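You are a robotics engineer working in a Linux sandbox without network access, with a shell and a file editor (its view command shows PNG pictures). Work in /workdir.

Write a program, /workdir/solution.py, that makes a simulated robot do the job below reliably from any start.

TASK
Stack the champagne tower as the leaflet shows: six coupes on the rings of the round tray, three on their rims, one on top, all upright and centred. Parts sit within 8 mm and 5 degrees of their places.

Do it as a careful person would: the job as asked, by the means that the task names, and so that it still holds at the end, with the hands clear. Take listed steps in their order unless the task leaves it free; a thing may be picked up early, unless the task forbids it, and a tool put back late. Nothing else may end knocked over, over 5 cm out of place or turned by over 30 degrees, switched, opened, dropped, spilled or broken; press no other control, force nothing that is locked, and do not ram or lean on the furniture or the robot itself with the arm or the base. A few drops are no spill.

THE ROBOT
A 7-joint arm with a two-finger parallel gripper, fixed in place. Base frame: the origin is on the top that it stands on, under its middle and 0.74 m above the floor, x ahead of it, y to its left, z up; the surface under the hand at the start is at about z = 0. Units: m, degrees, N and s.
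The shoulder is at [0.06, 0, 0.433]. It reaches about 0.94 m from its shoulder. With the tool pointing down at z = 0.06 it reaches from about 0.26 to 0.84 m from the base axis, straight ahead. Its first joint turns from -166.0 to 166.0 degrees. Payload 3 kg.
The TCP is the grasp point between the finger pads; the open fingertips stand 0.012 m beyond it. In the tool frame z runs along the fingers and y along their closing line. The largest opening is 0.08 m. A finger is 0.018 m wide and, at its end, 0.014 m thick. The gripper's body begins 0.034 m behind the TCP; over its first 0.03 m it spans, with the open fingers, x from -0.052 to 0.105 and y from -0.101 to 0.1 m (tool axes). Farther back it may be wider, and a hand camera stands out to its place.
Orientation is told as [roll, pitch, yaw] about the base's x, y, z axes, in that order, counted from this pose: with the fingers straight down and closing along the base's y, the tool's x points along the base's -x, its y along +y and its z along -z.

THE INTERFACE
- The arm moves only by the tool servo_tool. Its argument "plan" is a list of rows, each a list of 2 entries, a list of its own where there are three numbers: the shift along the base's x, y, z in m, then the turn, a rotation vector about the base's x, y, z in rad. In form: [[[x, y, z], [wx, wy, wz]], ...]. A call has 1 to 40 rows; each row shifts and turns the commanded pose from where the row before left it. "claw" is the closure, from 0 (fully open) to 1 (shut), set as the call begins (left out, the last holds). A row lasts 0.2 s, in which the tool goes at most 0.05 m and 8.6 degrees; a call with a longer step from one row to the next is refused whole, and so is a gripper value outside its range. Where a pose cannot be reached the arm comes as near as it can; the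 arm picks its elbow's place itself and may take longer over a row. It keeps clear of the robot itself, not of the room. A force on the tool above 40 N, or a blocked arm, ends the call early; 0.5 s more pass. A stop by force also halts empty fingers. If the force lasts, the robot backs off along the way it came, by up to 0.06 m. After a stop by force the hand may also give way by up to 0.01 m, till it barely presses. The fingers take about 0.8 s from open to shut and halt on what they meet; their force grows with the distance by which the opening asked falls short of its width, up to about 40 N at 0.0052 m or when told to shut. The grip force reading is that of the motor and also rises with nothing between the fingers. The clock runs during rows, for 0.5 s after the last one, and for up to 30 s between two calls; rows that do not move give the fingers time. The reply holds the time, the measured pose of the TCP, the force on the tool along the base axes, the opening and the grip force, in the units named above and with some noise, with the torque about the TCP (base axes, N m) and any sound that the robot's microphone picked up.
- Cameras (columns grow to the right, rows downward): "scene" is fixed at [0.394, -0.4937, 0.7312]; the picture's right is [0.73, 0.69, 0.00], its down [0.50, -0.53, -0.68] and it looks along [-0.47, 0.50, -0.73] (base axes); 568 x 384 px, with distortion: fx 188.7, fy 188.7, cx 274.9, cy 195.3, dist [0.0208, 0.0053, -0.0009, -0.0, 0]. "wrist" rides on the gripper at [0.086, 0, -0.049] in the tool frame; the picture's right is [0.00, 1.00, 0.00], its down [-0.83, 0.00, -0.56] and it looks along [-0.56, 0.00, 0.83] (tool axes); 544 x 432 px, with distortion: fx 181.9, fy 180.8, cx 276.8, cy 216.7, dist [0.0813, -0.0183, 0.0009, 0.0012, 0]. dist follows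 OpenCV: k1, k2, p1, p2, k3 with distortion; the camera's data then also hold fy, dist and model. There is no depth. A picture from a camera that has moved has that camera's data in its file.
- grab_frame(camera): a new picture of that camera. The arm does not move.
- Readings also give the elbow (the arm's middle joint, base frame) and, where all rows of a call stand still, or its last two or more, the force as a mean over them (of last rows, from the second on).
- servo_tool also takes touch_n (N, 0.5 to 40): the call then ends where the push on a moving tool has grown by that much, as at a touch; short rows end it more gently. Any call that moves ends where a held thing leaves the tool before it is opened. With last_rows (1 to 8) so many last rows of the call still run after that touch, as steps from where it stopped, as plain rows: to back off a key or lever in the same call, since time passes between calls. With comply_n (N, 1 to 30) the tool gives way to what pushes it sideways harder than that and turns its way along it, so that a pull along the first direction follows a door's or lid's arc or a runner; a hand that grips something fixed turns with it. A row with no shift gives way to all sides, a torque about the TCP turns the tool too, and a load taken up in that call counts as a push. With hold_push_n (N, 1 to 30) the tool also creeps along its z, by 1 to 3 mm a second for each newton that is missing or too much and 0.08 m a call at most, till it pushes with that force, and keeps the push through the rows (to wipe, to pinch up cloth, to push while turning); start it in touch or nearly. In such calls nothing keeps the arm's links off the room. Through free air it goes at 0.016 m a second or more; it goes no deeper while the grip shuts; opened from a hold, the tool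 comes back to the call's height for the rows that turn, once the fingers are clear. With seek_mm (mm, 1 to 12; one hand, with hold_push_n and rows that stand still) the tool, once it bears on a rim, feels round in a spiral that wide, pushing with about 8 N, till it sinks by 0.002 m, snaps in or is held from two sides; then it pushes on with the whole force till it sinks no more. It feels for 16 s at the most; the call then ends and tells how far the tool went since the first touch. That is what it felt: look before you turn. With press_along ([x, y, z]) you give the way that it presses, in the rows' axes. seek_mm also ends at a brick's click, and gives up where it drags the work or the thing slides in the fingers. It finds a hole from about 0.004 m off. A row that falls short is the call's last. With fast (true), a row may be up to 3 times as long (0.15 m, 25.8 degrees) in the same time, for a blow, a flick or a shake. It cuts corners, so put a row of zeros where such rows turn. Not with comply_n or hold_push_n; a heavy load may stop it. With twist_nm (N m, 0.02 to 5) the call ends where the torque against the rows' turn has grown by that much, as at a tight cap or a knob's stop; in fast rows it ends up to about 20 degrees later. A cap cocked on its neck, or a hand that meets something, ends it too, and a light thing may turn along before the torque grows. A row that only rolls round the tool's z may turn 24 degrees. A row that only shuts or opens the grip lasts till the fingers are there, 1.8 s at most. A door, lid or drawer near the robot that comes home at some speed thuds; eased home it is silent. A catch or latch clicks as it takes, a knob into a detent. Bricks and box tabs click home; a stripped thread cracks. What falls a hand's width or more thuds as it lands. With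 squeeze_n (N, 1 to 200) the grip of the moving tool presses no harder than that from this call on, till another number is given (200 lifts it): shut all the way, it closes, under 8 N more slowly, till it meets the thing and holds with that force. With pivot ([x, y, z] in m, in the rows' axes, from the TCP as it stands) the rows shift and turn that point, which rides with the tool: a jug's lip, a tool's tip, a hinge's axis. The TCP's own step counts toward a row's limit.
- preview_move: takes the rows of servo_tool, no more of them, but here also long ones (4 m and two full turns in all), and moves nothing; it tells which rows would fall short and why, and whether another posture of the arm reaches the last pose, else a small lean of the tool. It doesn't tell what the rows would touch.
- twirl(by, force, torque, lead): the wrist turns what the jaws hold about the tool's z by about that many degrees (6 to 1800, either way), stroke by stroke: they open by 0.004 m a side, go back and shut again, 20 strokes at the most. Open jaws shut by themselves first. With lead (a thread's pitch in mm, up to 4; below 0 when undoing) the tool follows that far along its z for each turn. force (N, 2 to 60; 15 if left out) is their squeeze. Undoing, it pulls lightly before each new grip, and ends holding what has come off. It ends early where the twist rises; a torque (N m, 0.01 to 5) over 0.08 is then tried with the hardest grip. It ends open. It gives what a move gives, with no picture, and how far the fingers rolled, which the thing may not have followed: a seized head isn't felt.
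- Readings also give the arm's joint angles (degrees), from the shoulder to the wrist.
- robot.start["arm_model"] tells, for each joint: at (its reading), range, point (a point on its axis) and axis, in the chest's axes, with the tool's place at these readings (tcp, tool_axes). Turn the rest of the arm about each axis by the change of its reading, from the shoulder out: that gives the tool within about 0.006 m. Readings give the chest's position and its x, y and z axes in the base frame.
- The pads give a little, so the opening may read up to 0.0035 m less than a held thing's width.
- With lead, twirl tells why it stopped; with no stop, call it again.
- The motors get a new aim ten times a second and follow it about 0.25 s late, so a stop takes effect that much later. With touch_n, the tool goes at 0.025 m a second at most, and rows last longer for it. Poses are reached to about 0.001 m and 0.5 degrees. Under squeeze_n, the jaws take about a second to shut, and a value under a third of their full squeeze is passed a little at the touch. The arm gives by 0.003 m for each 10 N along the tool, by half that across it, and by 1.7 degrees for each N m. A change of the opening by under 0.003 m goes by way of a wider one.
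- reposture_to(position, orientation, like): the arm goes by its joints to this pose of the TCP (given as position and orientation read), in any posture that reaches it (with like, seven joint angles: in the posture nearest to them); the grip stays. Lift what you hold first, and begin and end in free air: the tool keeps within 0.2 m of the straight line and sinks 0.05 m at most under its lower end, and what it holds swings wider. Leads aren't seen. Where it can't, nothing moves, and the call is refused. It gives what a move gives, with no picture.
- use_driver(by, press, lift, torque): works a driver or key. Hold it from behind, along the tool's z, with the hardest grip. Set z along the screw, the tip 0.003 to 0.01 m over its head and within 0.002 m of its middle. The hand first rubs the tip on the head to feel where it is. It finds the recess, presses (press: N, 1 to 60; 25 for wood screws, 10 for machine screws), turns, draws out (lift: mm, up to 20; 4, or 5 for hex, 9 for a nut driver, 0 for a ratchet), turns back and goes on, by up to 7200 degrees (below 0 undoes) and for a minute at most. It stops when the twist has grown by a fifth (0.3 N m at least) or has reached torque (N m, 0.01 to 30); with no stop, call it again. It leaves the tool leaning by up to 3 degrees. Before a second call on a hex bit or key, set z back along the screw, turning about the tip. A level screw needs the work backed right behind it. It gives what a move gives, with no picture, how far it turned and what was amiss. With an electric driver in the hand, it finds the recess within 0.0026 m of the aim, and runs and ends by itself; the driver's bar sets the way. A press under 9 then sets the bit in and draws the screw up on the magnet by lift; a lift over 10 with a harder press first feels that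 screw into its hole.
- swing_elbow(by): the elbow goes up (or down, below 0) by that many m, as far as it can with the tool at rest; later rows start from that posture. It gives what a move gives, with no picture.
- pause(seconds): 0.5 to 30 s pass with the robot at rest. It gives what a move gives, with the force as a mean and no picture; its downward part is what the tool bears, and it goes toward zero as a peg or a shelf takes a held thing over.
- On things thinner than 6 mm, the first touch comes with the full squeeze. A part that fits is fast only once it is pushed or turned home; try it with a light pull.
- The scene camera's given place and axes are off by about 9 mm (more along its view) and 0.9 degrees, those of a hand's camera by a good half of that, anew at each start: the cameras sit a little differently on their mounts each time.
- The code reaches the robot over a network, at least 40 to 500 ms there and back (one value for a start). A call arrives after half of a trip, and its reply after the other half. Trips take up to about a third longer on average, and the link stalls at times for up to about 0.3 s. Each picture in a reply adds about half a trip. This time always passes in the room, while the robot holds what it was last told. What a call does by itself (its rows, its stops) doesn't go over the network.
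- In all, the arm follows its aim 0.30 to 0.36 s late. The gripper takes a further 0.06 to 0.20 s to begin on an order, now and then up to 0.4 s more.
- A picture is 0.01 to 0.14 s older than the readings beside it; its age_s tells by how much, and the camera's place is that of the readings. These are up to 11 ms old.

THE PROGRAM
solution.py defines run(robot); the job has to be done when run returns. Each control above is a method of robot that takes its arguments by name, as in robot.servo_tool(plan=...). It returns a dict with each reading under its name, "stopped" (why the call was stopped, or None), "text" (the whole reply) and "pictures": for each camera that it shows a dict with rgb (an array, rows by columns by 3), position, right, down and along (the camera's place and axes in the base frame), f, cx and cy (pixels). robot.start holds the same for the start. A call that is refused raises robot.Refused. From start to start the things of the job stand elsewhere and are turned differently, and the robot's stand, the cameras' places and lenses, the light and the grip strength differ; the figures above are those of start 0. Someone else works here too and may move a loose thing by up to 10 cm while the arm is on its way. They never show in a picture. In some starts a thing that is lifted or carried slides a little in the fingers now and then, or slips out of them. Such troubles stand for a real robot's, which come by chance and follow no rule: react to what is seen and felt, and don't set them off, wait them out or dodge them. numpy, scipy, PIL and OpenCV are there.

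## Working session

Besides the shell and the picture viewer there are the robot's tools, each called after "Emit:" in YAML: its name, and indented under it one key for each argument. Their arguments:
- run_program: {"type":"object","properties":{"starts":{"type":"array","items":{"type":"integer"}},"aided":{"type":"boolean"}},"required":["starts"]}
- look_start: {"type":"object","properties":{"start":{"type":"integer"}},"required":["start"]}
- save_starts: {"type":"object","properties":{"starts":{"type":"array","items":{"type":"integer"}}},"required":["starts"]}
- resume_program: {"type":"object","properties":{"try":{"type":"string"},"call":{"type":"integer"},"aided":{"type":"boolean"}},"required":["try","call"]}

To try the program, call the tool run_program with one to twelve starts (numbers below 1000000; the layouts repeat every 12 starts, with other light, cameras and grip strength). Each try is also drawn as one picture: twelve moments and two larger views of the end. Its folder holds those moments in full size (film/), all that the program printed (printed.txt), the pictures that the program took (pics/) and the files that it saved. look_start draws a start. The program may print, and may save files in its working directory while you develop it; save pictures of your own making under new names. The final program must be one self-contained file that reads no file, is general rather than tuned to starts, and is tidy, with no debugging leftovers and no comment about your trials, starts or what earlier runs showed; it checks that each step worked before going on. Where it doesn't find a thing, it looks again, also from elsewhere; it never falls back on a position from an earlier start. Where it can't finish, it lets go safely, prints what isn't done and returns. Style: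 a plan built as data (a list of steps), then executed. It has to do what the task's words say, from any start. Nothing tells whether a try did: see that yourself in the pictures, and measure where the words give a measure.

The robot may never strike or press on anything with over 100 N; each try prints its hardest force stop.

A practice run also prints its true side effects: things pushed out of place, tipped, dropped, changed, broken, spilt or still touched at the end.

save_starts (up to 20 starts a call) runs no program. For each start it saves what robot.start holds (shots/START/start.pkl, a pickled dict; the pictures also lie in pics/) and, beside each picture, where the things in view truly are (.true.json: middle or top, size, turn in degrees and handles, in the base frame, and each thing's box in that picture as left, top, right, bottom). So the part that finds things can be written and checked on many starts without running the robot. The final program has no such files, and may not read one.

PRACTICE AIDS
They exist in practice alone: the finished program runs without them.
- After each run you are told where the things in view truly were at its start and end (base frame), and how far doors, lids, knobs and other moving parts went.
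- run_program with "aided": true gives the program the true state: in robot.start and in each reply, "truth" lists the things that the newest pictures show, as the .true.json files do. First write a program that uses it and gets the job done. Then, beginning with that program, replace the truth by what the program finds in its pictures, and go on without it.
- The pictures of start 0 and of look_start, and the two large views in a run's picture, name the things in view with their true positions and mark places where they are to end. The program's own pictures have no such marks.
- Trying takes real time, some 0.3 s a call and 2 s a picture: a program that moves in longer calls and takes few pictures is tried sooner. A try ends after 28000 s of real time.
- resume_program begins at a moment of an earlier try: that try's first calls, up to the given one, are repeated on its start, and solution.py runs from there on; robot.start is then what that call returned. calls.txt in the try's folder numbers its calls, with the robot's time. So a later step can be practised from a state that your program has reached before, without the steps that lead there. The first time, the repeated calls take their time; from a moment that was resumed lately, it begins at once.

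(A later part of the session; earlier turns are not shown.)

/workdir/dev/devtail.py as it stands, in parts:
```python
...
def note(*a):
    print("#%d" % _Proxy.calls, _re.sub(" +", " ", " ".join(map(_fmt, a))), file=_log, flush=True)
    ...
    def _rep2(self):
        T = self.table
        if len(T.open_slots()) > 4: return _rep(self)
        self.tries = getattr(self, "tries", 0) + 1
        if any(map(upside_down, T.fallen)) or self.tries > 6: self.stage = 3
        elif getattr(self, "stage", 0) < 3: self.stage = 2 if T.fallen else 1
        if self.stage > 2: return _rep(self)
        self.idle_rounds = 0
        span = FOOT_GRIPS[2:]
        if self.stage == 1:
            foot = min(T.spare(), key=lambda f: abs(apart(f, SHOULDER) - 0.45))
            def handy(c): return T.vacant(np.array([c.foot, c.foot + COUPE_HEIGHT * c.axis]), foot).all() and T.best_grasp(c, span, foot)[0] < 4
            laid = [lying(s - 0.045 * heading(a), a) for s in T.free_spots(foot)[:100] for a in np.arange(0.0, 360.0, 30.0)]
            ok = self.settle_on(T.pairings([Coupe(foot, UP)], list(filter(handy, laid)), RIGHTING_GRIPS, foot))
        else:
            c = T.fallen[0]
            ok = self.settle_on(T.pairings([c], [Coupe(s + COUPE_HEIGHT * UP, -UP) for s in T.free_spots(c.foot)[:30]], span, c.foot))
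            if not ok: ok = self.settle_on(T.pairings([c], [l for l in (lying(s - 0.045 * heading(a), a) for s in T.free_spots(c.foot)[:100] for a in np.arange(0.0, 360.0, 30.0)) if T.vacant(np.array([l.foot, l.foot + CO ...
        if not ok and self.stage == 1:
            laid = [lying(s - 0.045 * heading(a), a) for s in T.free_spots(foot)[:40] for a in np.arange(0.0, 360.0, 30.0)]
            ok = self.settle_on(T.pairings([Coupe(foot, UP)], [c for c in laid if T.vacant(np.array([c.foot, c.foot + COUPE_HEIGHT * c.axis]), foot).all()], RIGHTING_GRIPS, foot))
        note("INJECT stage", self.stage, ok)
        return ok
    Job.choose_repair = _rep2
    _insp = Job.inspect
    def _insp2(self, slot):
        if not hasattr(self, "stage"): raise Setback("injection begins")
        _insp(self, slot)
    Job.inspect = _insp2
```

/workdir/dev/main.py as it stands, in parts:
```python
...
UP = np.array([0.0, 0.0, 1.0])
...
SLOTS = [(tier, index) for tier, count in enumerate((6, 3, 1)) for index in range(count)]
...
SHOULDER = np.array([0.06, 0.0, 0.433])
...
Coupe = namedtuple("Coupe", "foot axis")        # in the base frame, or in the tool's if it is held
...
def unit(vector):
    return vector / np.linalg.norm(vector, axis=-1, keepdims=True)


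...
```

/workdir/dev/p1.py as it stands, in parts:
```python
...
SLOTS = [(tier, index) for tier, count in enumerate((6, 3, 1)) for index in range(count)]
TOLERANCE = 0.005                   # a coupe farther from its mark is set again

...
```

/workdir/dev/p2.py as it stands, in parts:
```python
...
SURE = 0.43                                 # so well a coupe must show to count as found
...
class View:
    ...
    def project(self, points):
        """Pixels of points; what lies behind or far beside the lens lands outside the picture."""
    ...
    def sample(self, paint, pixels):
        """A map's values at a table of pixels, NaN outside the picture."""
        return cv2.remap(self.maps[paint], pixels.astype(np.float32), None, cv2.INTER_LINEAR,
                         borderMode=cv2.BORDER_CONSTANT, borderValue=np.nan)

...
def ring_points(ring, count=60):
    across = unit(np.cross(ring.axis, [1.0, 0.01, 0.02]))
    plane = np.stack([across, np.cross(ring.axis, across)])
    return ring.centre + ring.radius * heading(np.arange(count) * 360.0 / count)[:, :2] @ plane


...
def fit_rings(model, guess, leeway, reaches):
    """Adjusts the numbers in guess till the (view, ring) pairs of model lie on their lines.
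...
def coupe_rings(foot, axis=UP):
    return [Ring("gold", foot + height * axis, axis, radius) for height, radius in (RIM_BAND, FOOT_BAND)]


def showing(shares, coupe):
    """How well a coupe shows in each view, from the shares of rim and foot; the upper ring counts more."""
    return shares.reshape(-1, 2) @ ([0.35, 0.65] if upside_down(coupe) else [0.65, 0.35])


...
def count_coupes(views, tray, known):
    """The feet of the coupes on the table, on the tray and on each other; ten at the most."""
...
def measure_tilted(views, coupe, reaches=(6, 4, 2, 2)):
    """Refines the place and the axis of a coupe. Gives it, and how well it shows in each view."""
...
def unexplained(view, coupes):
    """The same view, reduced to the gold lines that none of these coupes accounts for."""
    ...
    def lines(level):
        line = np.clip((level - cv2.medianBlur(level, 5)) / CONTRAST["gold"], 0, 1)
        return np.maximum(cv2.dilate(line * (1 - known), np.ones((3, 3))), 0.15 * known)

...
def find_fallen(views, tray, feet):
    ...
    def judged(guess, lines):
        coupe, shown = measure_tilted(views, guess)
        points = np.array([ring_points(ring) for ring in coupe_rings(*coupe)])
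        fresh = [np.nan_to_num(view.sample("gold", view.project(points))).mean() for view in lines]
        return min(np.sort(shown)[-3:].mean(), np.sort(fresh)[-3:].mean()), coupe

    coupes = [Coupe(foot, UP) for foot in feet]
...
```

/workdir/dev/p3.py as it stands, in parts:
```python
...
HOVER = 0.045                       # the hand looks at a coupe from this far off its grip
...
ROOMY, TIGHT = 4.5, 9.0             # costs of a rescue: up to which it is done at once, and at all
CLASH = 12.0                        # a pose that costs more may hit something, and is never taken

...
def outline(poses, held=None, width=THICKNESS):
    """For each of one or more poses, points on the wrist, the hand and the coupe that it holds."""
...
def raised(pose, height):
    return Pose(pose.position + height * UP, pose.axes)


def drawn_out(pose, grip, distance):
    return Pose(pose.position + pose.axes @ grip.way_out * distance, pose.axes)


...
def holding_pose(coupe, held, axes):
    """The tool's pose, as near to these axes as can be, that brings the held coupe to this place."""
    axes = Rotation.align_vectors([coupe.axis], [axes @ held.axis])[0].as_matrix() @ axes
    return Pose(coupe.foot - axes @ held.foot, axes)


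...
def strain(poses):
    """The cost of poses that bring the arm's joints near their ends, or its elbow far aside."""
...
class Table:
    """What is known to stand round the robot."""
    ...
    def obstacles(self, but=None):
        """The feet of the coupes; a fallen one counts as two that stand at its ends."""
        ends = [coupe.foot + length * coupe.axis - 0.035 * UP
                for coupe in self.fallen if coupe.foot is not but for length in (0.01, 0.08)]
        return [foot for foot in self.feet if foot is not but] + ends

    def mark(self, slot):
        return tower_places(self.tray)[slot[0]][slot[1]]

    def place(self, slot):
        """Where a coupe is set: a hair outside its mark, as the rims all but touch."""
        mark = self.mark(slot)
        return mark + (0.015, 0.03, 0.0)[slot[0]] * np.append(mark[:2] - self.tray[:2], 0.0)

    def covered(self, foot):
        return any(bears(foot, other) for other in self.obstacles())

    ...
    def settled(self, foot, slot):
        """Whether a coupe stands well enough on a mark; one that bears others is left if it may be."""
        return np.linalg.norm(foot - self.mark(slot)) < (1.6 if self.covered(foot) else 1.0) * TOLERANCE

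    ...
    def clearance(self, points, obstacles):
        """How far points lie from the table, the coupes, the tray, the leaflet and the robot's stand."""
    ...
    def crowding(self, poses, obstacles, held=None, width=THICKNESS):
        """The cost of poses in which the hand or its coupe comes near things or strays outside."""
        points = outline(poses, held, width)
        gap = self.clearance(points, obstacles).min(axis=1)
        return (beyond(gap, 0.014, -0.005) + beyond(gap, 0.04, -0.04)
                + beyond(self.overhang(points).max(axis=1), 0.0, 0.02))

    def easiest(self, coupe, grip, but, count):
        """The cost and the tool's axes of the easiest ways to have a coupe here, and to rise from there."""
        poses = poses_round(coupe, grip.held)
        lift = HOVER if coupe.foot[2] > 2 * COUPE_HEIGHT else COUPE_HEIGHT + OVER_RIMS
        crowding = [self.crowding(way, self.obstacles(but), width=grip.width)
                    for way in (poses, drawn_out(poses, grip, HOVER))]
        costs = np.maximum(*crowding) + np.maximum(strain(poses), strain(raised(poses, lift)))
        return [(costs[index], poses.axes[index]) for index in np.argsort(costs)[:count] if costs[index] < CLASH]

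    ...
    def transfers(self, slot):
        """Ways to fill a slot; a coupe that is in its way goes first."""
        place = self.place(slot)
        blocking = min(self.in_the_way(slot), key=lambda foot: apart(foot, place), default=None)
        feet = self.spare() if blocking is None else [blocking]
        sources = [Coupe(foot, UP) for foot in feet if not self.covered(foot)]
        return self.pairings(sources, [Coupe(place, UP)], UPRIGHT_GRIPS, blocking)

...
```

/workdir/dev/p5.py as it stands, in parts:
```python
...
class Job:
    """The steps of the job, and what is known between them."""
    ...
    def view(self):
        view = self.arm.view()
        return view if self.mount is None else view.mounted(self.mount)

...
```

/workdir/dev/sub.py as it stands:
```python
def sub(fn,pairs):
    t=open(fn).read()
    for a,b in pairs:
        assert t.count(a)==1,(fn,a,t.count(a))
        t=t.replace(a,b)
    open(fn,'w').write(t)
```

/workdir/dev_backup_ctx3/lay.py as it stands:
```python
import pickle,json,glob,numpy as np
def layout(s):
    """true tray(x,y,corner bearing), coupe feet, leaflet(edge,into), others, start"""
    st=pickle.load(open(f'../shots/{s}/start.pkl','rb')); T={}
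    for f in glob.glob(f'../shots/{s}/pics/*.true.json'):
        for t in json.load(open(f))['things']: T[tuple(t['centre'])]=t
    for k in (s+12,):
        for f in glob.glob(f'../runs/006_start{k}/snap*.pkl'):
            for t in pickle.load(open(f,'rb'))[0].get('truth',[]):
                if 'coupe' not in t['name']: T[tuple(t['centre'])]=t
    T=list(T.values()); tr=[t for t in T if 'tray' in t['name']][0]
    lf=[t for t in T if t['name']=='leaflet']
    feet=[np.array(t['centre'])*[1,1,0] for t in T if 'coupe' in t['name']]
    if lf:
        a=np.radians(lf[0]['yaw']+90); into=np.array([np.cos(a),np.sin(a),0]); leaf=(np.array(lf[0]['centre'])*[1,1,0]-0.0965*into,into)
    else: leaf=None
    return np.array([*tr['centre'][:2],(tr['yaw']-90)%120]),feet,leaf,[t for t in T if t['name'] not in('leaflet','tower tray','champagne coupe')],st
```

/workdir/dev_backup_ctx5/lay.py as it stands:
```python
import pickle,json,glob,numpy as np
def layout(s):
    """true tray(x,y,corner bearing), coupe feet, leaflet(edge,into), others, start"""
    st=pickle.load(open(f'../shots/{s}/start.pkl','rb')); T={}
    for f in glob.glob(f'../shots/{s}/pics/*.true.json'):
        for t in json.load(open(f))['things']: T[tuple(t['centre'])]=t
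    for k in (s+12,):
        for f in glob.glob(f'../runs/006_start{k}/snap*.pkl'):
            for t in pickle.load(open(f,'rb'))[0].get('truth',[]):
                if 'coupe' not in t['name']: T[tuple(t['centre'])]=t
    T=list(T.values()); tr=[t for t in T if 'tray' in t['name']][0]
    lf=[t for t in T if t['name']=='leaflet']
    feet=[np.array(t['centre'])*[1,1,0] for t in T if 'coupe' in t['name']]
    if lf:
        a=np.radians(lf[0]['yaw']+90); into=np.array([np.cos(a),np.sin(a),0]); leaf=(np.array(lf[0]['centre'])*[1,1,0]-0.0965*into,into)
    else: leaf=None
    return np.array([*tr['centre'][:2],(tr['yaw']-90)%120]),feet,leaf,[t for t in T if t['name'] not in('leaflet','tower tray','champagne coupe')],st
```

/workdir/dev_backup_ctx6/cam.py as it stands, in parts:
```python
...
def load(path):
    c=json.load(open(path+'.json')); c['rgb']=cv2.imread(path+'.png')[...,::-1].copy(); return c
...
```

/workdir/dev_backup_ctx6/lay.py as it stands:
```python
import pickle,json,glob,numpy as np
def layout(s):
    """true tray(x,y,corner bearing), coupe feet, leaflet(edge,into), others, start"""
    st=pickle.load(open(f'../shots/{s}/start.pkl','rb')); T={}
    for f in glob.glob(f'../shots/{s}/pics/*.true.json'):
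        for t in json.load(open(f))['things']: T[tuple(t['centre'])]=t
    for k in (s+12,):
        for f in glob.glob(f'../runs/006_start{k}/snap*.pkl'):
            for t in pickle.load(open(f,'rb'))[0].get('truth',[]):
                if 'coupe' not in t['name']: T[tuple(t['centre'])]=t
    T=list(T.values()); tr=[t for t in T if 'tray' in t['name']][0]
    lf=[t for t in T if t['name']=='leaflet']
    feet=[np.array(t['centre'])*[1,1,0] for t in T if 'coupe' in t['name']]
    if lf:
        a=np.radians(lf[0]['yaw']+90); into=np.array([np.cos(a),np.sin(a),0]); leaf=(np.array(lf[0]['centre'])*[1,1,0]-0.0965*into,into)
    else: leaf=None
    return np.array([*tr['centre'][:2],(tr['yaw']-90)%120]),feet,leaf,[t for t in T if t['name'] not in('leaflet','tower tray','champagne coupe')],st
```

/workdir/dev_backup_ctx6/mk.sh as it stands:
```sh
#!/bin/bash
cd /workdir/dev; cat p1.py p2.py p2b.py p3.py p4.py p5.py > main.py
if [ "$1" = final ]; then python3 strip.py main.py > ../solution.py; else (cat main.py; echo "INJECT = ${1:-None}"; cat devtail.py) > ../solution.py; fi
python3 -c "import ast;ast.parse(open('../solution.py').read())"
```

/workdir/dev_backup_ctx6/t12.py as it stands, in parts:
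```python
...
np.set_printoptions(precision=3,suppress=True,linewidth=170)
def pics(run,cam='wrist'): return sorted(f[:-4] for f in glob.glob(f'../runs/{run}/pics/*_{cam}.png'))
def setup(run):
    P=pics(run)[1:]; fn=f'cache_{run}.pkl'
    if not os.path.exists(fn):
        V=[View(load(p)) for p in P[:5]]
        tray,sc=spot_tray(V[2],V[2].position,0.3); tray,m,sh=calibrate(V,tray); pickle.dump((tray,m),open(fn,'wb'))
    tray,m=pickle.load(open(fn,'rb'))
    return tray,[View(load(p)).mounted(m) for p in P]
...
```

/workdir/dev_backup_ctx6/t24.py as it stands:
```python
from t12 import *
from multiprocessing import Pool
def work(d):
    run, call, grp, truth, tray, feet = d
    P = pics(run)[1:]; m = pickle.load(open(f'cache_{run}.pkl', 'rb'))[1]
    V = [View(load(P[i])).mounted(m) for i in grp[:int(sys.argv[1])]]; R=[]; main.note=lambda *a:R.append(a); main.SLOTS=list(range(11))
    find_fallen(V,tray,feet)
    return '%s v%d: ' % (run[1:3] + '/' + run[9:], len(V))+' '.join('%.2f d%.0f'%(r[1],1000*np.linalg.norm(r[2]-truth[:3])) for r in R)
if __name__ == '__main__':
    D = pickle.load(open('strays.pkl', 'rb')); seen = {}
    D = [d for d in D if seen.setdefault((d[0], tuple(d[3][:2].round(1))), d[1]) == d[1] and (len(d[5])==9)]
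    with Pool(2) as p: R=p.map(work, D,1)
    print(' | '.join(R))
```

```bash
cd /workdir; grep -n "NEW leaflet\|^#19[4-9]\|^#20[0-9]\|^#21[0-5]" runs/030_start0/log.txt | grep "PIC\|leaflet\|TEXT" | cut -c1-200; ls runs/030_start0/film; grep -l "NEW leaflet (0.734" runs/*/log.txt; grep -h " leaflet (" runs/030_start0/log.txt | head -2
```

```text
199:#196  PIC wrist t 345.1 (0.4525 0.3251 0.1355) (13.5 -43.3 99.7) 0.0219 q (40 32 -11 126 74 54 -137)
203:#204  PIC wrist t 357.1 (0.44 0.3233 0.1176) (14.2 -43.4 99.1) 0.005 q (40 33 -11 126 76 53 -139)
206:#206  PIC wrist t 359.3 (0.453 0.2928 0.118) (11.9 -40.4 92.2) 0.0049 q (39 31 -12 130 81 48 -139)
209:#208  PIC wrist t 367.1 (0.338 -0.3443 0.2045) (-42.9 21.8 -67.1) 0.0051 q (29 66 -71 122 28 73 -7)
212:#210  PIC wrist t 372.9 (0.3384 -0.3417 0.1063) (-44.1 23.4 -69.1) 0.0051 q (22 73 -59 116 33 70 -3)
215:#215  PIC wrist t 379.6 (0.3381 -0.3425 0.0797) (-44.6 24 -68.8) 0.0051 q (20 75 -57 113 35 69 -3)
225:#223  NEW leaflet (0.589 -0.046 0.133) 0
00_0s.png
01_33s.png
02_71s.png
03_126s.png
04_180s.png
05_254s.png
06_358s.png
07_496s.png
08_664s.png
09_838s.png
10_980s.png
11_1118s.png
runs/017_start44/log.txt
runs/022_start56/log.txt
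#11 leaflet ([ 0.4888 -0.0398 0. ] [1. 0. 0.])
#223  NEW leaflet (0.589 -0.046 0.133) 0
```

```bash
cd /workdir/dev; cat > t31.py <<'E'
from t12 import *
from lay import layout
main.CLASH=1e9
for s in (0,7,11,1,3):
    tr,f0,leaf,_,_=layout(s); leaf=leaf or layout(2)[2]
    out=[]
    for slot in SLOTS[:9]:
        T=Table(); T.tray,T.leaflet,T.ever_seen=tr,leaf,list(f0)
        n=6 if slot[0]==0 else 9
        T.feet=[T.place(x) for x in SLOTS[:n] if x!=slot]+[T.mark(slot)+0.006*unit((SHOULDER-T.mark(slot))*[1,1,0])]+list(f0[n:])
        c,t=min(T.transfers(slot),key=lambda o:o[0]); P=holding_pose(t.source,t.grip.held,t.pick_axes)
        gap=T.clearance(outline(P),T.obstacles(t.source.foot)).min()
        out.append('%.1f/%.0f/%.1f'%(c,gap*1000,strain(P)))
    print(s,' '.join(out))
E
python3 t31.py
```

```text
0 0.3/37/0.0 22.1/4/0.0 0.6/25/0.2 1.8/14/0.0 0.7/24/0.2 10.9/5/0.0 0.5/32/0.1 7.1/8/0.7 0.3/34/0.0
7 0.3/36/0.0 38.9/-0/0.6 0.6/25/0.2 3.9/13/0.0 0.8/23/0.2 8.7/9/0.0 0.5/32/0.1 13.4/4/1.8 0.4/36/0.1
11 0.3/38/0.1 20.3/4/0.0 0.6/25/0.2 2.6/13/0.0 0.8/25/0.2 5.8/9/0.0 0.4/32/0.0 5.4/9/0.2 0.3/38/0.1
1 0.0/38/0.0 0.6/23/0.0 0.3/25/0.0 0.6/25/0.1 0.3/29/0.1 1.0/18/0.1 0.0/38/0.0 0.0/38/0.0 0.3/29/0.1
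3 0.3/25/0.0 0.0/38/0.0 0.6/24/0.0 1.1/19/0.1 0.6/19/0.0 0.4/25/0.0 0.3/29/0.1 0.0/38/0.0 0.0/38/0.0
```

```bash
cd /workdir/dev; cat > t32.py <<'E'
from t12 import *
from lay import layout
main.CLASH=1e9
for s in (0,7,11):
  for slot in SLOTS[1],SLOTS[5],SLOTS[7]:
    tr,f0,leaf,_,_=layout(s); leaf=leaf or layout(2)[2]
    T=Table(); T.tray,T.leaflet,T.ever_seen=tr,leaf,list(f0)
    n=6 if slot[0]==0 else 9
    T.feet=[T.place(x) for x in SLOTS[:n] if x!=slot]+[T.mark(slot)+0.006*unit((SHOULDER-T.mark(slot))*[1,1,0])]+list(f0[n:])
    c,t=min(T.transfers(slot),key=lambda o:o[0]); P=holding_pose(t.source,t.grip.held,t.pick_axes); O=T.obstacles(t.source.foot)
    r=[]
    for Q in (P,drawn_out(P,t.grip,HOVER)):
        pts=outline(Q); g=T.clearance(pts,O); k=g.argmin(); r.append('gap %.0f at %s tool %s bare %.0f'%(1000*g[k],pts[k].round(3),((pts[k]-Q.position)@Q.axes).round(3),1000*T.clearance(pts[k],[])))
    print(s,slot,round(c,1),t.grip.cost,r[0],'|',r[1][:8],'strain',strain(P).round(1),strain(raised(P,.115)).round(1))
E
python3 t32.py
```

```text
0 (0, 1) 22.1 2.5600000000000005 gap 4 at [ 0.252 -0.09   0.099] tool [-0.052  0.025 -0.045] bare 83 | gap 13 a strain 0.0 5.5
0 (0, 5) 10.9 1.6384 gap 5 at [0.32  0.077 0.1  ] tool [-0.052  0.025 -0.045] bare 84 | gap 40 a strain 0.0 0.6
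0 (1, 1) 7.1 1.6384 gap 8 at [ 0.3   -0.119  0.19 ] tool [-0.052 -0.025 -0.045] bare 157 | gap 45 a strain 0.7 0.0
7 (0, 1) 38.9 2.5600000000000005 gap -0 at [ 0.238 -0.093  0.095] tool [-0.052 -0.    -0.045] bare 79 | gap 4 at strain 0.6 9.7
7 (0, 5) 8.7 1.6384 gap 9 at [0.313 0.06  0.104] tool [-0.052 -0.    -0.045] bare 88 | gap 40 a strain 0.0 2.4
7 (1, 1) 13.4 1.6384 gap 4 at [ 0.297 -0.131  0.185] tool [-0.052 -0.05  -0.045] bare 154 | gap 37 a strain 1.8 0.2
11 (0, 1) 20.3 2.5600000000000005 gap 4 at [ 0.254 -0.103  0.099] tool [-0.052  0.025 -0.045] bare 83 | gap 16 a strain 0.0 4.5
11 (0, 5) 5.8 1.6384 gap 9 at [0.33  0.045 0.104] tool [-0.052  0.    -0.045] bare 88 | gap 42 a strain 0.0 0.7
11 (1, 1) 5.4 1.6384 gap 9 at [ 0.305 -0.114  0.194] tool [-0.052 -0.    -0.045] bare 162 | gap 45 a strain 0.2 0.0
```

```bash
cd /workdir/dev; python3 - <<'E'
from sub import sub
sub('p1.py',[("TOLERANCE = 0.005                   #","TOLERANCE = 0.0055                  #")])
sub('p3.py',[("(1.6 if self.covered(foot) else 1.0)","(1.3 if self.covered(foot) else 1.0)"),
("CLASH = 12.0                        # a pose that costs more may hit something, and is never taken","CLASH = 12.0                        # a grip that is more crowded would hit something"),
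('''        crowding = [self.crowding(way, self.obstacles(but), width=grip.width)
                    for way in (poses, drawn_out(poses, grip, HOVER))]
        costs = np.maximum(*crowding) + np.maximum(strain(poses), strain(raised(poses, lift)))
''','''        crowding = np.maximum(*(self.crowding(way, self.obstacles(but), width=grip.width)
                                for way in (poses, drawn_out(poses, grip, HOVER))))
        costs = crowding + np.maximum(strain(poses), strain(raised(poses, lift)))
'''),
("for index in np.argsort(costs)[:count] if costs[index] < CLASH]","for index in np.argsort(costs) if crowding[index] < CLASH][:count]"),
])
sub('devtail.py',[("        if self.stage > 2: return _rep(self)\n","        global SURE; SURE = 0.43\n        if self.stage > 2: return _rep(self)\n"),
('        note("INJECT stage", self.stage, ok)\n','        note("INJECT stage", self.stage, ok)\n        if ok: SURE = 0.2\n'),
("    Job.choose_repair = _rep2\n","""    Job.choose_repair = _rep2
    _surv = Job.survey
    def _surv2(self):
        global SURE; SURE = 0.43
        _surv(self)
    Job.survey = _surv2
""")])
E
./mk.sh "(200,)"; python3 t4.py 7 2>&1 | tail -5 | cut -c1-200
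```

```text
7 8.8/40/0.12/100% 2.6/32/0.21/92% 1.9/22/0.21/92% 1.0/0/0.21/65% 1.3/12/0.21/50% 0.9/0/0.21/92% 2.9/32/0.21/11% 1.3/12/0.25/50% 1.4/0/0.25/50% 2.0/22/0.30/42% win 0.44 6.0
```

Emit:
run_program:
  starts: [2,4,5]
  aided: true

```text
start 2: the program ran to its end; ended at 3507 s after 1188 calls; force stops 1, the hardest at 40 N; side effects: none; picture: runs/031_start2/film.png
truly, at the start (base frame, m): tower tray middle [0.463, -0.306, 0.008], turned -175.0 degrees; champagne coupe middle [0.698, -0.154, 0.045], turned 170.0 degrees; champagne coupe middle [0.683, -0.315, 0.045], turned 174.0 degrees; champagne coupe middle [0.691, -0.42, 0.045], turned 177.0 degrees; champagne coupe middle [0.828, -0.201, 0.045], turned 161.0 degrees; champagne coupe middle [0.81, -0.325, 0.045], turned -159.0 degrees; champagne coupe middle [0.231, -0.194, 0.045], turned 178.0 degrees; champagne coupe middle [0.229, -0.304, 0.045], turned -169.0 degrees; champagne coupe middle [0.235, -0.43, 0.045], turned 180.0 degrees; champagne coupe middle [0.109, -0.273, 0.045], turned 177.0 degrees; champagne coupe middle [0.107, -0.446, 0.045], turned 157.0 degrees; leaflet middle [0.46, -0.582, 0.133], turned 180.0 degrees
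truly, at the end (base frame, m): tower tray middle [0.463, -0.306, 0.008], turned -175.0 degrees; champagne coupe middle [0.457, -0.209, 0.05], turned 164.0 degrees; champagne coupe middle [0.417, -0.287, 0.05], turned -163.0 degrees; champagne coupe middle [0.503, -0.278, 0.05], turned 110.0 degrees; champagne coupe middle [0.552, -0.349, 0.05], turned 71.0 degrees; champagne coupe middle [0.507, -0.328, 0.14], turned 81.0 degrees; champagne coupe middle [0.459, -0.256, 0.14], turned 158.0 degrees; champagne coupe middle [0.467, -0.356, 0.05], turned 178.0 degrees; champagne coupe middle [0.383, -0.364, 0.05], turned 179.0 degrees; champagne coupe middle [0.422, -0.335, 0.14], turned 58.0 degrees; champagne coupe middle [0.611, -0.18, 0.045], turned 142.0 degrees
Setback: injection begins
Setback: stopped in row 15: the force on the tool changed by as much as was asked; the co
Setback: stopped in row 15: the force on the tool changed by as much as was asked; the co
Setback: stopped in row 16: the force on the tool passed its limit at 40 N (the readings 
Setback: the coupe is no longer where it was
Setback: stopped in row 4: the force on the tool changed by as much as was asked; the com
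Setback: stopped in row 3: the force on the tool changed by as much as was asked; the com
Setback: stopped in row 5: the force on the tool changed by as much as was asked; the com
Setback: stopped in row 4: the force on the tool changed by as much as was asked; the com
Setback: stopped in row 4: the force on the tool changed by as much as was asked; the com
Setback: stopped in row 6: the force on the tool changed by as much as was asked; the com
Setback: no coupe for the next place is in reach
Setback: no coupe for the next place is in reach
Setback: no coupe for the next place is in reach
Setback: no coupe for the next place is in reach
Setback: no coupe for the next place is in reach
Setback: no coupe for the next place is in reach
Setback: no coupe for the next place is in reach
Setback: no coupe for the next place is in reach
Setback: no coupe for the next place is in reach
Setback: no coupe for the next place is in reach
Setback: no coupe for the next place is in reach
Setback: no coupe for the next place is in reach
Not done: no coupe stands well at these places (tier, number): [(2, 0)]

start 4: the program ran to its end; ended at 928 s after 531 calls; force stops 0; side effects: none; picture: runs/031_start4/film.png
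truly, at the start (base frame, m): tower tray middle [0.552, 0.108, 0.008], turned -137.0 degrees; champagne coupe middle [0.637, 0.337, 0.045], turned -138.0 degrees; champagne coupe middle [0.723, 0.26, 0.045], turned -131.0 degrees; champagne coupe middle [0.787, 0.185, 0.045], turned -134.0 degrees; champagne coupe middle [0.71, 0.447, 0.045], turned -145.0 degrees; champagne coupe middle [0.823, 0.376, 0.045], turned -132.0 degrees; champagne coupe middle [0.27, 0.031, 0.045], turned -134.0 degrees; champagne coupe middle [0.364, -0.036, 0.045], turned -132.0 degrees; champagne coupe middle [0.453, -0.116, 0.045], turned -152.0 degrees; champagne coupe middle [0.275, -0.112, 0.045], turned -123.0 degrees; champagne coupe middle [0.383, -0.228, 0.045], turned -114.0 degrees
truly, at the end (base frame, m): tower tray middle [0.552, 0.108, 0.008], turned -137.0 degrees; champagne coupe middle [0.485, 0.18, 0.05], turned -151.0 degrees; champagne coupe middle [0.567, 0.154, 0.05], turned -173.0 degrees; champagne coupe middle [0.586, 0.072, 0.05], turned -143.0 degrees; champagne coupe middle [0.647, 0.13, 0.05], turned 110.0 degrees; champagne coupe middle [0.55, 0.107, 0.23], turned 87.0 degrees; champagne coupe middle [0.536, 0.06, 0.14], turned -179.0 degrees; champagne coupe middle [0.503, 0.097, 0.05], turned -88.0 degrees; champagne coupe middle [0.522, 0.013, 0.05], turned 176.0 degrees; champagne coupe middle [0.518, 0.144, 0.14], turned -10.0 degrees; champagne coupe middle [0.601, 0.119, 0.14], turned -164.0 degrees; leaflet middle [0.737, -0.086, 0.133], turned -135.0 degrees
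Setback: the coupe is no longer where it was
Setback: the coupe slid in the fingers
Setback: the coupe slid in the fingers
Setback: injection begins
Setback: the coupe is not where it should be
Setback: the coupe is not where it should be
The tower stands.

start 5: the program ran to its end; ended at 822 s after 479 calls; force stops 0; side effects: none; picture: runs/031_start5/film.png
truly, at the start (base frame, m): tower tray middle [0.467, -0.295, 0.008], turned -179.0 degrees; champagne coupe middle [0.679, -0.188, 0.045], turned -175.0 degrees; champagne coupe middle [0.687, -0.332, 0.045], turned 177.0 degrees; champagne coupe middle [0.685, -0.43, 0.045], turned 180.0 degrees; champagne coupe middle [0.806, -0.218, 0.045], turned -146.0 degrees; champagne coupe middle [0.803, -0.389, 0.045], turned -175.0 degrees; champagne coupe middle [0.215, -0.145, 0.045], turned 164.0 degrees; champagne coupe middle [0.245, -0.326, 0.045], turned 161.0 degrees; champagne coupe middle [0.235, -0.43, 0.045], turned 180.0 degrees; champagne coupe middle [0.112, -0.263, 0.045], turned -175.0 degrees; champagne coupe middle [0.096, -0.371, 0.045], turned 174.0 degrees
truly, at the end (base frame, m): tower tray middle [0.467, -0.295, 0.008], turned -179.0 degrees; champagne coupe middle [0.464, -0.196, 0.05], turned 179.0 degrees; champagne coupe middle [0.508, -0.27, 0.05], turned 103.0 degrees; champagne coupe middle [0.466, -0.346, 0.05], turned -83.0 degrees; champagne coupe middle [0.552, -0.344, 0.05], turned 134.0 degrees; champagne coupe middle [0.511, -0.32, 0.14], turned 51.0 degrees; champagne coupe middle [0.467, -0.294, 0.23], turned 176.0 degrees; champagne coupe middle [0.382, -0.347, 0.05], turned 145.0 degrees; champagne coupe middle [0.422, -0.272,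 0.05], turned -150.0 degrees; champagne coupe middle [0.424, -0.321, 0.14], turned 124.0 degrees; champagne coupe middle [0.465, -0.247, 0.14], turned 151.0 degrees; leaflet middle [0.46, -0.582, 0.133], turned 180.0 degrees
Setback: injection begins
Setback: the coupe is no longer where it was
Setback: the coupe is no longer where it was
The tower stands.
```

```bash
cd /workdir; f(){ awk '/injection begins/{f=1} f' runs/031_start$1/log.txt | grep "CHOOSE\|INJECT\|SETBACK\|sight\|NEW\|stand\|pinch\|hold\|touch\|fallen" | cut -c1-$3 | awk '/INJECT stage 2/{f=1} f' | head -$2; echo; }; f 2 32 190;  f 4 48 170
```

```text
#206 INJECT stage 2 True
#208 sight ([ 0.6828 -0.1622 0.0271] [ 0.0242 -0.992 0.124 ]) [-0.0046 0.0003 0. ] 0.3233
#213 pinch [0.0005 0.0014 0.0015] 0.0605 40.8 (1 -0.3 0.4)
#215 hold [ 0.6843 -0.2071 0.0641] tilt 80.98 slid [-1.2314 1.2094] moved 1.304 0.6267 0.0605
#217 hold [ 0.6829 -0.2082 0.0579] tilt 90.73 slid [-1.5745 0.4726] moved 1.68 0.6533 0.0605
#219 hold [ 0.6428 -0.1665 0.0695] tilt 179.5 slid [-2.1 0.7] moved 0.812 0.775 0.0605
#221 hold [ 0.6438 -0.1659 0.0577] tilt 179.4 slid [-2.1 0.5] moved 0.3931 0.7975 0.0605
#223 touch stopped in row 11: the force on the tool changed by as much [-0.0002 0.0002 0.002 ] (-0.5 0.5 0.4) 0.0605
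#227 stand [ 0.643 -0.1657 0.09 ] [ 0.0005 -0.0008 0. ] 0.475
#235 fallen 0.2889 [-0.0595 -0.2236 -0.0272] -0.4617 140.8
#244 fallen 0.2623 [ 0.6434 -0.1645 0.0439] -59.83 179.5
#254 fallen 0.2627 [ 0.6438 -0.1646 0.0438] -34.75 179.2
#255 CHOOSE (0 6.746 [ 0.1083 -0.2716 0. ] [ 0.683 -0.1607 0.031 ] 0 [ 0.3 -73.9 0.1 13.8 -43.2 128.5] [ 0.6 -22.7 0.1 -33.9 28.1 -100.2]) 66
#255 INJECT stage 1 True
#258 sight ([ 0.1082 -0.2723 0. ] [0. 0. 1.]) [-0.0001 -0.0008 0. ] 0.8592
#263 pinch [-0.0004 -0. -0.0005] 0.0052 41.5 (-0.4 -0.4 -0.6)
#265 hold [ 0.1084 -0.2718 0.077 ] tilt 0.8957 slid [-0.536 -0.8457] moved 1.165 0.8292 0.0052
#267 hold [ 0.2467 -0.3122 0.0753] tilt 23 slid [-0.8151 -0.2831] moved 1.137 0.8192 0.0052
#269 hold [ 0.6822 -0.2065 0.1831] tilt 83.06 slid [-0.6155 -1.0029] moved 0.3755 0.7492 0.0052
#270 SETBACK stopped in row 15: the force on the tool changed by as much as was asked; the commanded pose now lies on the row's line, as far along as the tool got (0.6513 -0.2444 0.148) 0.00
#273  NEW champagne coupe (0.64 -0.155 0.045) 180
#273 hold [ 0.1053 -0.2792 0.0727] tilt 8.609 slid [-0.6394 -0.797 ] moved 12.32 0.8267 0.0051
#289 fallen 0.2641 [ 0.6402 -0.1549 0.0435] -127.6 179.6
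#299 fallen 0.2644 [ 0.6402 -0.1548 0.0436] -138 179.7
#307 fallen 0.2647 [ 0.6403 -0.1549 0.0435] -116 179.8
#308 CHOOSE (0 6.759 [ 0.1073 -0.2736 0. ] [ 0.683 -0.1607 0.031 ] 0 [ 0.3 -74.2 0.1 13.8 -43.2 128.7] [ 0.6 -22.7 0.1 -33.9 28.1 -100.2]) 64
#308 INJECT stage 1 True
#311 sight ([ 0.1074 -0.2734 0. ] [0. 0. 1.]) [0.0001 0.0003 0. ] 0.8975
#315 pinch [-0.0003 0.0004 -0.0007] 0.0049 41 (0.3 -0.7 -0.1)
#317 hold [ 0.1078 -0.2731 0.076 ] tilt 1.044 slid [-0.5925 -1.3508] moved 1.214 0.8017 0.0049
#319 hold [ 0.2461 -0.3141 0.0737] tilt 23.08 slid [-0.9865 -1.0148] moved 1.117 0.8808 0.0049
#321 hold [ 0.6825 -0.2059 0.1818] tilt 83.03 slid [-0.7996 -0.9609] moved 0.7269 0.7258 0.0048

#265 INJECT stage 2 True
#267 sight ([0.6385 0.2832 0.0289] [-0.9061 0.4093 0.1068]) [-0.0012 -0.0003 0. ] 0.4925
#271 pinch [ 0. 0.0003 -0.0004] 0.0046 35 (-0.5 1.5 1.1)
#273 hold [0.5985 0.3002 0.063 ] tilt 85 slid [-0.2372 -1.2545] moved 1.193 0.6742 0.0044
#275 hold [0.6125 0.3275 0.0635] tilt 84.54 slid [-0.5725 -0.8174] moved 0.5863 0.6967 0.0044
#277 hold [0.6127 0.3282 0.0499] tilt 84.09 slid [-0.6 -2.5] moved 1.829 0.6908 0.0044
#280 touch stopped in row 10: the force on the tool changed by as much [ 0.0008 -0.0007 0.0028] (-0.2 0 -0.2) 0.0044
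#283 stand [0.6509 0.306 0.031 ] [0.003 0.0014 0. ] 0.7175
#291 fallen 0.6728 [0.6179 0.3323 0.033 ] 147.8 84.99
#292 CHOOSE (0 12.24 [0.6558 0.3084 0.0291] [0.5719 0.3285 0.09 ] 6 [ 0.7 27.5 0. 1.6 39. -58.8] [ 0.6 32.7 0.1 0. -56. 132.3]) 360
#292 INJECT stage 2 True
#294 sight ([0.6566 0.3083 0.0291] [-0.8615 0.5002 0.0873]) [ 0.0008 -0.0001 0. ] 0.3283
#298 pinch [-0.0002 0.001 -0.0002] 0.0611 35.2 (-0.2 0.2 0.3)
#300 hold [0.6173 0.3331 0.0656] tilt 83.61 slid [-1.0575 1.6489] moved 2.628 0.635 0.0611
#302 hold [0.6056 0.325 0.0604] tilt 91.42 slid [-1.0852 1.8042] moved 1.463 0.7 0.0611
#304 hold [0.5721 0.3308 0.0683] tilt 179.6 slid [-1.7644 0.4472] moved 2.055 0.8008 0.0606
#306 hold [0.5732 0.3303 0.0566] tilt 179.7 slid [-1.762 0.1765] moved 0.814 0.785 0.0606
#308 touch stopped in row 12: the force on the tool changed by as much [-0.0007 -0.0002 0.0011] (0.8 0.2 -0.1) 0.0606
#312 stand [0.5719 0.3285 0.09 ] [ 0.0002 -0.0009 0. ] 0.4608
#321 fallen 0.6329 [0.5693 0.3296 0.0442] -111.4 179.5
#322 CHOOSE (0 11.6 [0.5694 0.33 0.0892] [0.6259 0.4051 0.031 ] 6 [ 0.6 32.9 0.1 0.7 -47.1 139.3] [ 0.7 35.5 0. -0.3 49.3 89.7]) 68
#325 sight ([0.5697 0.3292 0.0892] [-0.0029 -0.0075 -1. ]) [ 0.0003 -0.0008 0. ] 0.4867
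#328 pinch [ 0.0016 0.0002 -0.001 ] 0.0608 35.2 (0.4 0.4 0.1)
#330 hold [0.5691 0.3311 0.0743] tilt 178.2 slid [1.3 2.8] moved 1.561 0.8083 0.0608
#332 hold [0.6534 0.3709 0.1185] tilt 82.59 slid [2.1 3.2] moved 1.506 0.7567 0.0608
#334 hold [0.6525 0.372 0.0739] tilt 83.4 slid [2. 3.8] moved 1.195 0.7242 0.0608
#337 hold [0.6517 0.368 0.0476] tilt 83.83 slid [1.7 3.1] moved 0.2013 0.725 0.0608
#339 touch stopped in row 12: the force on the tool changed by as much [ 0.0005 -0.0002 0.0013] (-0.8 0.5 -0.8) 0.0608
#343  NEW champagne coupe (0.645 0.364 0.036) 84
#343 stand [0.6259 0.4051 0.031 ] [ 0.0073 -0.0001 0. ] 0.2867
#343 SETBACK the coupe is not where it should be (0.6026 0.438 0.0316) 0.0797
#354 fallen 0.7606 [0.6468 0.3651 0.0343] -56.07 84.19
#355 CHOOSE (0 4.535 [0.6218 0.4022 0.0297] [0.5272 0.3334 0.031 ] 4 [ 0.7 35.6 0.1 -5.9 9.2 -2.7] [ 0.6 36.7 0.1 -7.8 35.4 42.5]) 35
#357 sight ([0.6184 0.4007 0.0297] [ 0.5611 -0.8215 0.1012]) [-0.0034 -0.0015 0. ] 0.5208
#362 pinch [-0.0002 0.0001 -0.0005] 0.0048 35.2 (-1.4 -0.4 1.7)
#364 hold [0.6448 0.3655 0.0643] tilt 86.65 slid [ 0.2 -2.9] moved 4.373 0.7275 0.0044
#366 hold [0.572 0.3266 0.0674] tilt 83.44 slid [-0.0674 -1.0327] moved 1.93 0.695 0.0044
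#368 hold [0.572 0.3261 0.0464] tilt 83.54 slid [-0.4034 -0.9757] moved 1.08 0.7383 0.0044
#370 touch stopped in row 12: the force on the tool changed by as much [0. 0.0004 0.0009] (0.8 -0.4 -1.1) 0.0044
#373 stand [0.5272 0.3334 0.031 ] [-0.0008 -0.0002 0. ] 0.6158
#381 fallen 0.7422 [0.5726 0.3286 0.0341] -6.302 83.41
#386 CHOOSE (4 3.089 [0.5282 0.3335 0.029 ] [0.7319 0.4885 0. ] 0 [ 0.7 32.6 0.1 38.4 25.1 -3.4] [ 0.8 38.6 0.1 -13.8 -43.2 -3.2]) 156
#388 sight ([0.5268 0.3332 0.029 ] [ 0.9887 -0.0963 0.1147]) [-0.0014 -0.0003 0. ] 0.6892
#392 pinch [0. 0.0011 0.0004] 0.0049 35.3 (1 -0.2 0.6)
#394 hold [0.5722 0.3303 0.0655] tilt 84.61 slid [-0.6 -2.6] moved 2.553 0.8642 0.0049
#396 hold [0.5948 0.348 0.0599] tilt 74.13 slid [-0.4 -2.4] moved 1.006 0.875 0.0049
#398 hold [0.7313 0.4901 0.0703] tilt 1.502 slid [ 0.3 -2.5] moved 0.976 0.7442 0.0047
#400 hold [0.7314 0.4897 0.0571] tilt 0.7537 slid [ 0.1 -2.8] moved 0.9577 0.7683 0.0047
```

```bash
cd /workdir/dev; awk '/injection begins/{f=1} f' ../runs/031_start5/log.txt | grep "SETBACK\|sight\|fallen\|INJECT" | cut -c1-150 | head -24; cat > t33.py <<'E'
from t12 import *
np.set_printoptions(precision=2)
def group(run,call):
    k=0;grp=[]
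    for l in open(f'../runs/{run}/log.txt'):
        if 'PIC wrist' in l:
            z=float(re.search(r'\((.*?)\)',l).group(1).split()[2]); grp=grp+[k] if z>0.36 else []; k+=1
        if l.startswith(call+' fallen'): return grp
tiles=[]
for run,call,foot in (('031_start2','#254',[0.6438,-0.1646,0.09]),('031_start4','#321',[0.5694,0.33,0.09])):
    grp=group(run,call); tray,V=setup(run); V=[V[i] for i in grp]; P=pics(run)[1:]
    c,sh=measure_tilted(V,Coupe(np.array(foot),-UP))
    _,raw=fit_rings(lambda n:[(v,r) for v in V for r in coupe_rings(*c)],np.zeros(1),np.ones(1),(2,)); raw=raw.reshape(-1,2)
    lines=[unexplained(v,[]) for v in V]
    pts=np.array([ring_points(r) for r in coupe_rings(*c)])
    fr=np.array([np.nan_to_num(v.sample('gold',v.project(pts))).mean(axis=1) for v in lines])
    print(run,len(V),'\n rim',raw[:,0],'\n foot',raw[:,1],'\n frim',fr[:,0],'\n ffoot',fr[:,1])
    for i in np.argsort(-sh)[:4]:
        im=cv2.imread(P[grp[i]]+'.png'); p=V[i].project(c.foot-0.045*UP).astype(int); im=cv2.copyMakeBorder(im,60,60,60,60,0)
        tiles.append(cv2.resize(im[p[1]+25:p[1]+95,p[0]+25:p[0]+95],(280,280),interpolation=cv2.INTER_CUBIC))
cv2.imwrite('a.png',np.vstack([np.hstack(tiles[:4]),np.hstack(tiles[4:8])]))
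E
python3 t33.py
```

```text
#150 SETBACK injection begins (0.5926 -0.3271 0.1364) 0.0224
#163 INJECT stage 1 True
#166 sight ([ 0.0949 -0.3703 0. ] [0. 0. 1.]) [-0.0002 0.0014 0. ] 0.8283
#204 fallen 0.6933 [ 0.6799 -0.1945 0.0316] -92.11 85.94
#205 INJECT stage 2 True
#207 sight ([ 0.6778 -0.1479 0.0284] [-0.0035 -0.9975 0.0707]) [-0.0038 0.0018 0. ] 0.2333
#238 fallen 0.5397 [ 0.6468 -0.1542 0.0432] -172.3 179.4
#243 sight ([ 0.6495 -0.1659 0.0882] [-0.0104 -0.0014 -0.9999]) [ 0.0023 -0.0118 0. ] 0.4042
#243 SETBACK the coupe is no longer where it was (0.6473 -0.1552 0.1337) 0.0797
#255 fallen 0.5353 [ 0.647 -0.1545 0.0435] -144.4 179.5
#258 sight ([ 0.6469 -0.1558 0.0885] [-0.0073 -0.0051 -1. ]) [-0.0003 -0.0015 0. ] 0.5292
#287 fallen 0.6692 [ 0.6935 -0.2368 0.0283] -106.7 86.49
#290 sight ([ 0.6981 -0.1893 0.0255] [-0.2329 -0.9706 0.0612]) [-0.0082 0.0044 0. ] 0.35
#290 SETBACK the coupe is no longer where it was (0.7079 -0.1924 0.0953) 0.0222
#300 fallen 0.7567 [ 0.6899 -0.2367 0.0343] -108 83.94
#303 sight ([ 0.7 -0.1911 0.0295] [-0.2728 -0.9563 0.1056]) [-0.0037 0.0029 0. ] 0.4333
#330 fallen 0.6162 [ 0.1857 -0.3105 0.0341] -107.2 83.45
#334 sight ([ 0.201 -0.2677 0.029 ] [-0.3 -0.9471 0.1141]) [0.0021 0.0001 0. ] 0.9392
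#367 sight ([ 0.2084 -0.3147 0. ] [0. 0. 1.]) [0.0019 0.0007 0. ] 0.8183
#390 sight ([ 0.1118 -0.2614 0. ] [0. 0. 1.]) [0.001 0.0018 0. ] 0.925
#416 sight ([ 0.802 -0.3878 0. ] [0. 0. 1.]) [-0.0012 0.0006 0. ] 0.8117
#452 sight ([ 0.2155 -0.1451 0. ] [0. 0. 1.]) [ 0.0015 -0.0005 0. ] 0.745
031_start2 12 
 rim [0.1  0.08 0.   0.   0.13 0.03 0.   0.   0.   0.   0.02 0.  ] 
 foot [0.03 0.03 0.   0.   0.1  0.03 0.1  0.   0.   0.   0.02 0.03] 
 frim [0.17 0.05 0.07 0.12 0.18 0.14 0.08 0.   0.1  0.04 0.08 0.09] 
 ffoot [0.06 0.02 0.08 0.05 0.15 0.12 0.18 0.   0.07 0.07 0.06 0.08]
031_start4 4 
 rim [0.33 0.52 0.35 0.75] 
 foot [0.75 0.6  0.57 1.  ] 
 frim [0.43 0.55 0.5  0.84] 
 ffoot [0.59 0.54 0.54 0.82]
```

View /workdir/dev/a.png

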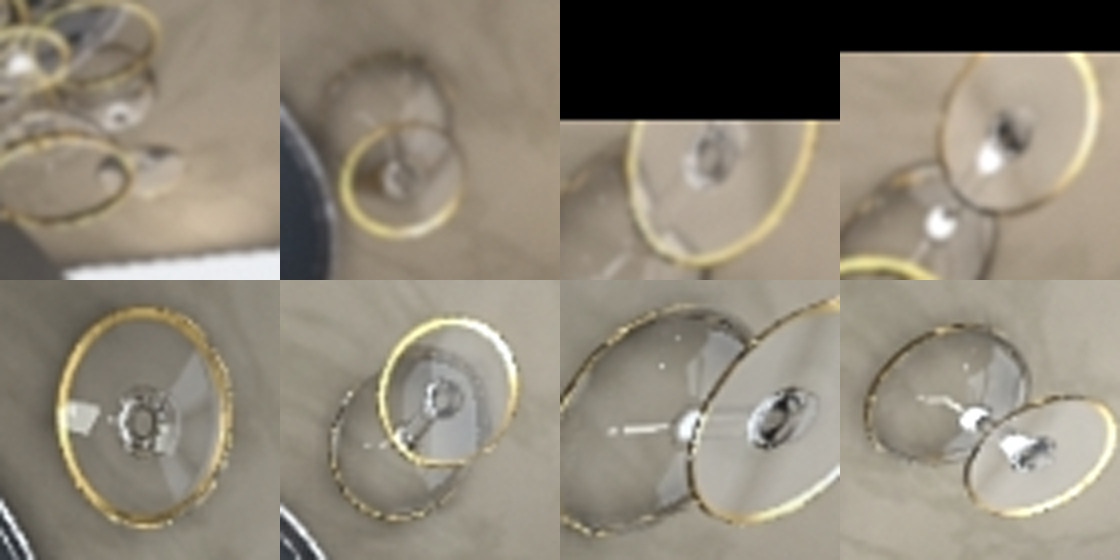

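```bash
cd /workdir/dev; ls ../runs/031_start2/pics | sed -n '1,3p;200,206p'; sed -i "s|return sorted(f\[:-4\] for f in glob.glob(f'../runs/{run}/pics/\*_{cam}.png'))|return sorted((f[:-4] for f in glob.glob(f'../runs/{run}/pics/*_{cam}.png')),key=lambda f:int(f.split('/')[-1].split('_')[0]))|" t12.py; rm cache_031_start2.pkl; python3 t33.py | head -5
```

```text
000_scene.json
000_scene.png
000_wrist.json
1152_wrist.png
1155_wrist.json
1155_wrist.png
1158_wrist.json
1158_wrist.png
1161_wrist.json
1161_wrist.png
031_start2 12 
 rim [0.12 0.05 0.02 0.08 0.   0.   0.13 0.08 0.25 0.08 0.08 0.  ] 
 foot [0.32 0.83 0.75 0.47 0.   0.   0.83 0.45 0.   0.6  0.58 0.5 ] 
 frim [0.25 0.22 0.18 0.21 0.21 0.2  0.2  0.22 0.27 0.17 0.22 0.14] 
 ffoot [0.27 0.31 0.26 0.28 0.08 0.18 0.32 0.27 0.12 0.26 0.27 0.21]
```

```bash
cd /workdir/dev; cat > t34.py <<'E'
from t12 import *
def group(run,call):
    k=0;grp=[]
    for l in open(f'../runs/{run}/log.txt'):
        if 'PIC wrist' in l:
            z=float(re.search(r'\((.*?)\)',l).group(1).split()[2]); grp=grp+[k] if z>0.36 else []; k+=1
        if l.startswith(call+' fallen'): return grp
D=pickle.load(open('strays.pkl','rb'))
for run,call,c in (('031_start2','#254',[0.6438,-0.1646,0.045,180]),('031_start4','#321',[0.5694,0.33,0.045,180]),('031_start5','#238',[.647,-.154,.045,180]),('031_start2','#205',[.684,-.207,.036,84])):
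    if call=='#205': call=[l.split()[0] for l in open(f'../runs/{run}/log.txt') if ' fallen ' in l][0]
    grp=group(run,call); tray,V=setup(run); feet=count_coupes([V[i] for i in grp],tray,[]); print(run,len(grp),len(feet))
    D.append((run,call,grp,np.array(c),tray,feet))
pickle.dump(D,open('strays.pkl','wb'))
E
python3 t34.py
python3 - <<'E'
from sub import sub
sub('p2.py',[("[0.35, 0.65] if upside_down","[0.25, 0.75] if upside_down"),
("cv2.medianBlur(level, 5)","ndimage.median_filter(level, 7)"),
('''        fresh = [np.nan_to_num(view.sample("gold", view.project(points))).mean() for view in lines]
        return min(np.sort(shown)[-3:].mean(), np.sort(fresh)[-3:].mean()), coupe
''','''        fresh = np.nan_to_num([view.sample("gold", view.project(points)) for view in lines]).mean(axis=-1)
        quality = min(np.sort(values)[-3:].mean() for values in (shown, showing(fresh, coupe)))
        return quality * (points[..., 2].min() > -0.01), coupe
''')])
E
./mk.sh; time python3 t24.py 12
```

```text
031_start2 12 9
031_start4 4 9
031_start5 4 9
031_start2 5 8
18/0 v8: 0.59 d3 0.33 d364 | 18/10 v4: 0.78 d1 0.18 d380 | 18/5 v4: 0.61 d2 0.36 d202 | 18/7 v4: 0.71 d2 0.28 d203 | 18/8 v12: 0.50 d3 0.27 d286 | 18/8 v4: 0.65 d1 0.16 d344 | 21/1 v4: 0.71 d1 0.32 d544 | 21/12 v4: 0.68 d2 0.36 d238 | 21/4 v4: 0.74 d2 0.33 d249 | 21/4 v4: 0.97 d2 0.30 d314 | 21/5 v4: 0.84 d2 0.32 d881 | 21/5 v4: 0.73 d1 0.29 d245 | 22/50 v4: 0.90 d1 0.31 d341 | 22/50 v4: 0.80 d1 0.25 d217 | 22/53 v4: 0.76 d2 0.31 d269 | 22/53 v4: 0.89 d1 0.23 d345 | 22/54 v8: 0.48 d1 0.25 d206 | 22/56 v4: 0.71 d4 0.38 d167 | 22/56 v4: 0.74 d2 0.35 d478 | 22/57 v12: 0.69 d1 0.27 d134 | 26/60 v12: 0.58 d1 0.29 d128 | 26/61 v4: 0.57 d1 0.33 d391 | 26/62 v4: 0.83 d3 0.38 d110 | 26/63 v12: 0.78 d3 0.26 d262 | 26/65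 v4: 0.74 d1 0.31 d244 | 26/65 v4: 0.84 d1 0.30 d473 | 26/67 v4: 0.59 d2 0.28 d193 | 26/67 v4: 0.56 d2 0.32 d694 | 26/68 v4: 0.70 d1 0.40 d307 | 31/2 v12: 0.45 d1 0.18 d228 | 31/4 v4: 0.73 d1 0.25 d463 | 31/5 v4: 0.65 d2 0.26 d427
real	4m59.279s
user	9m30.121s
sys	0m16.017s
```

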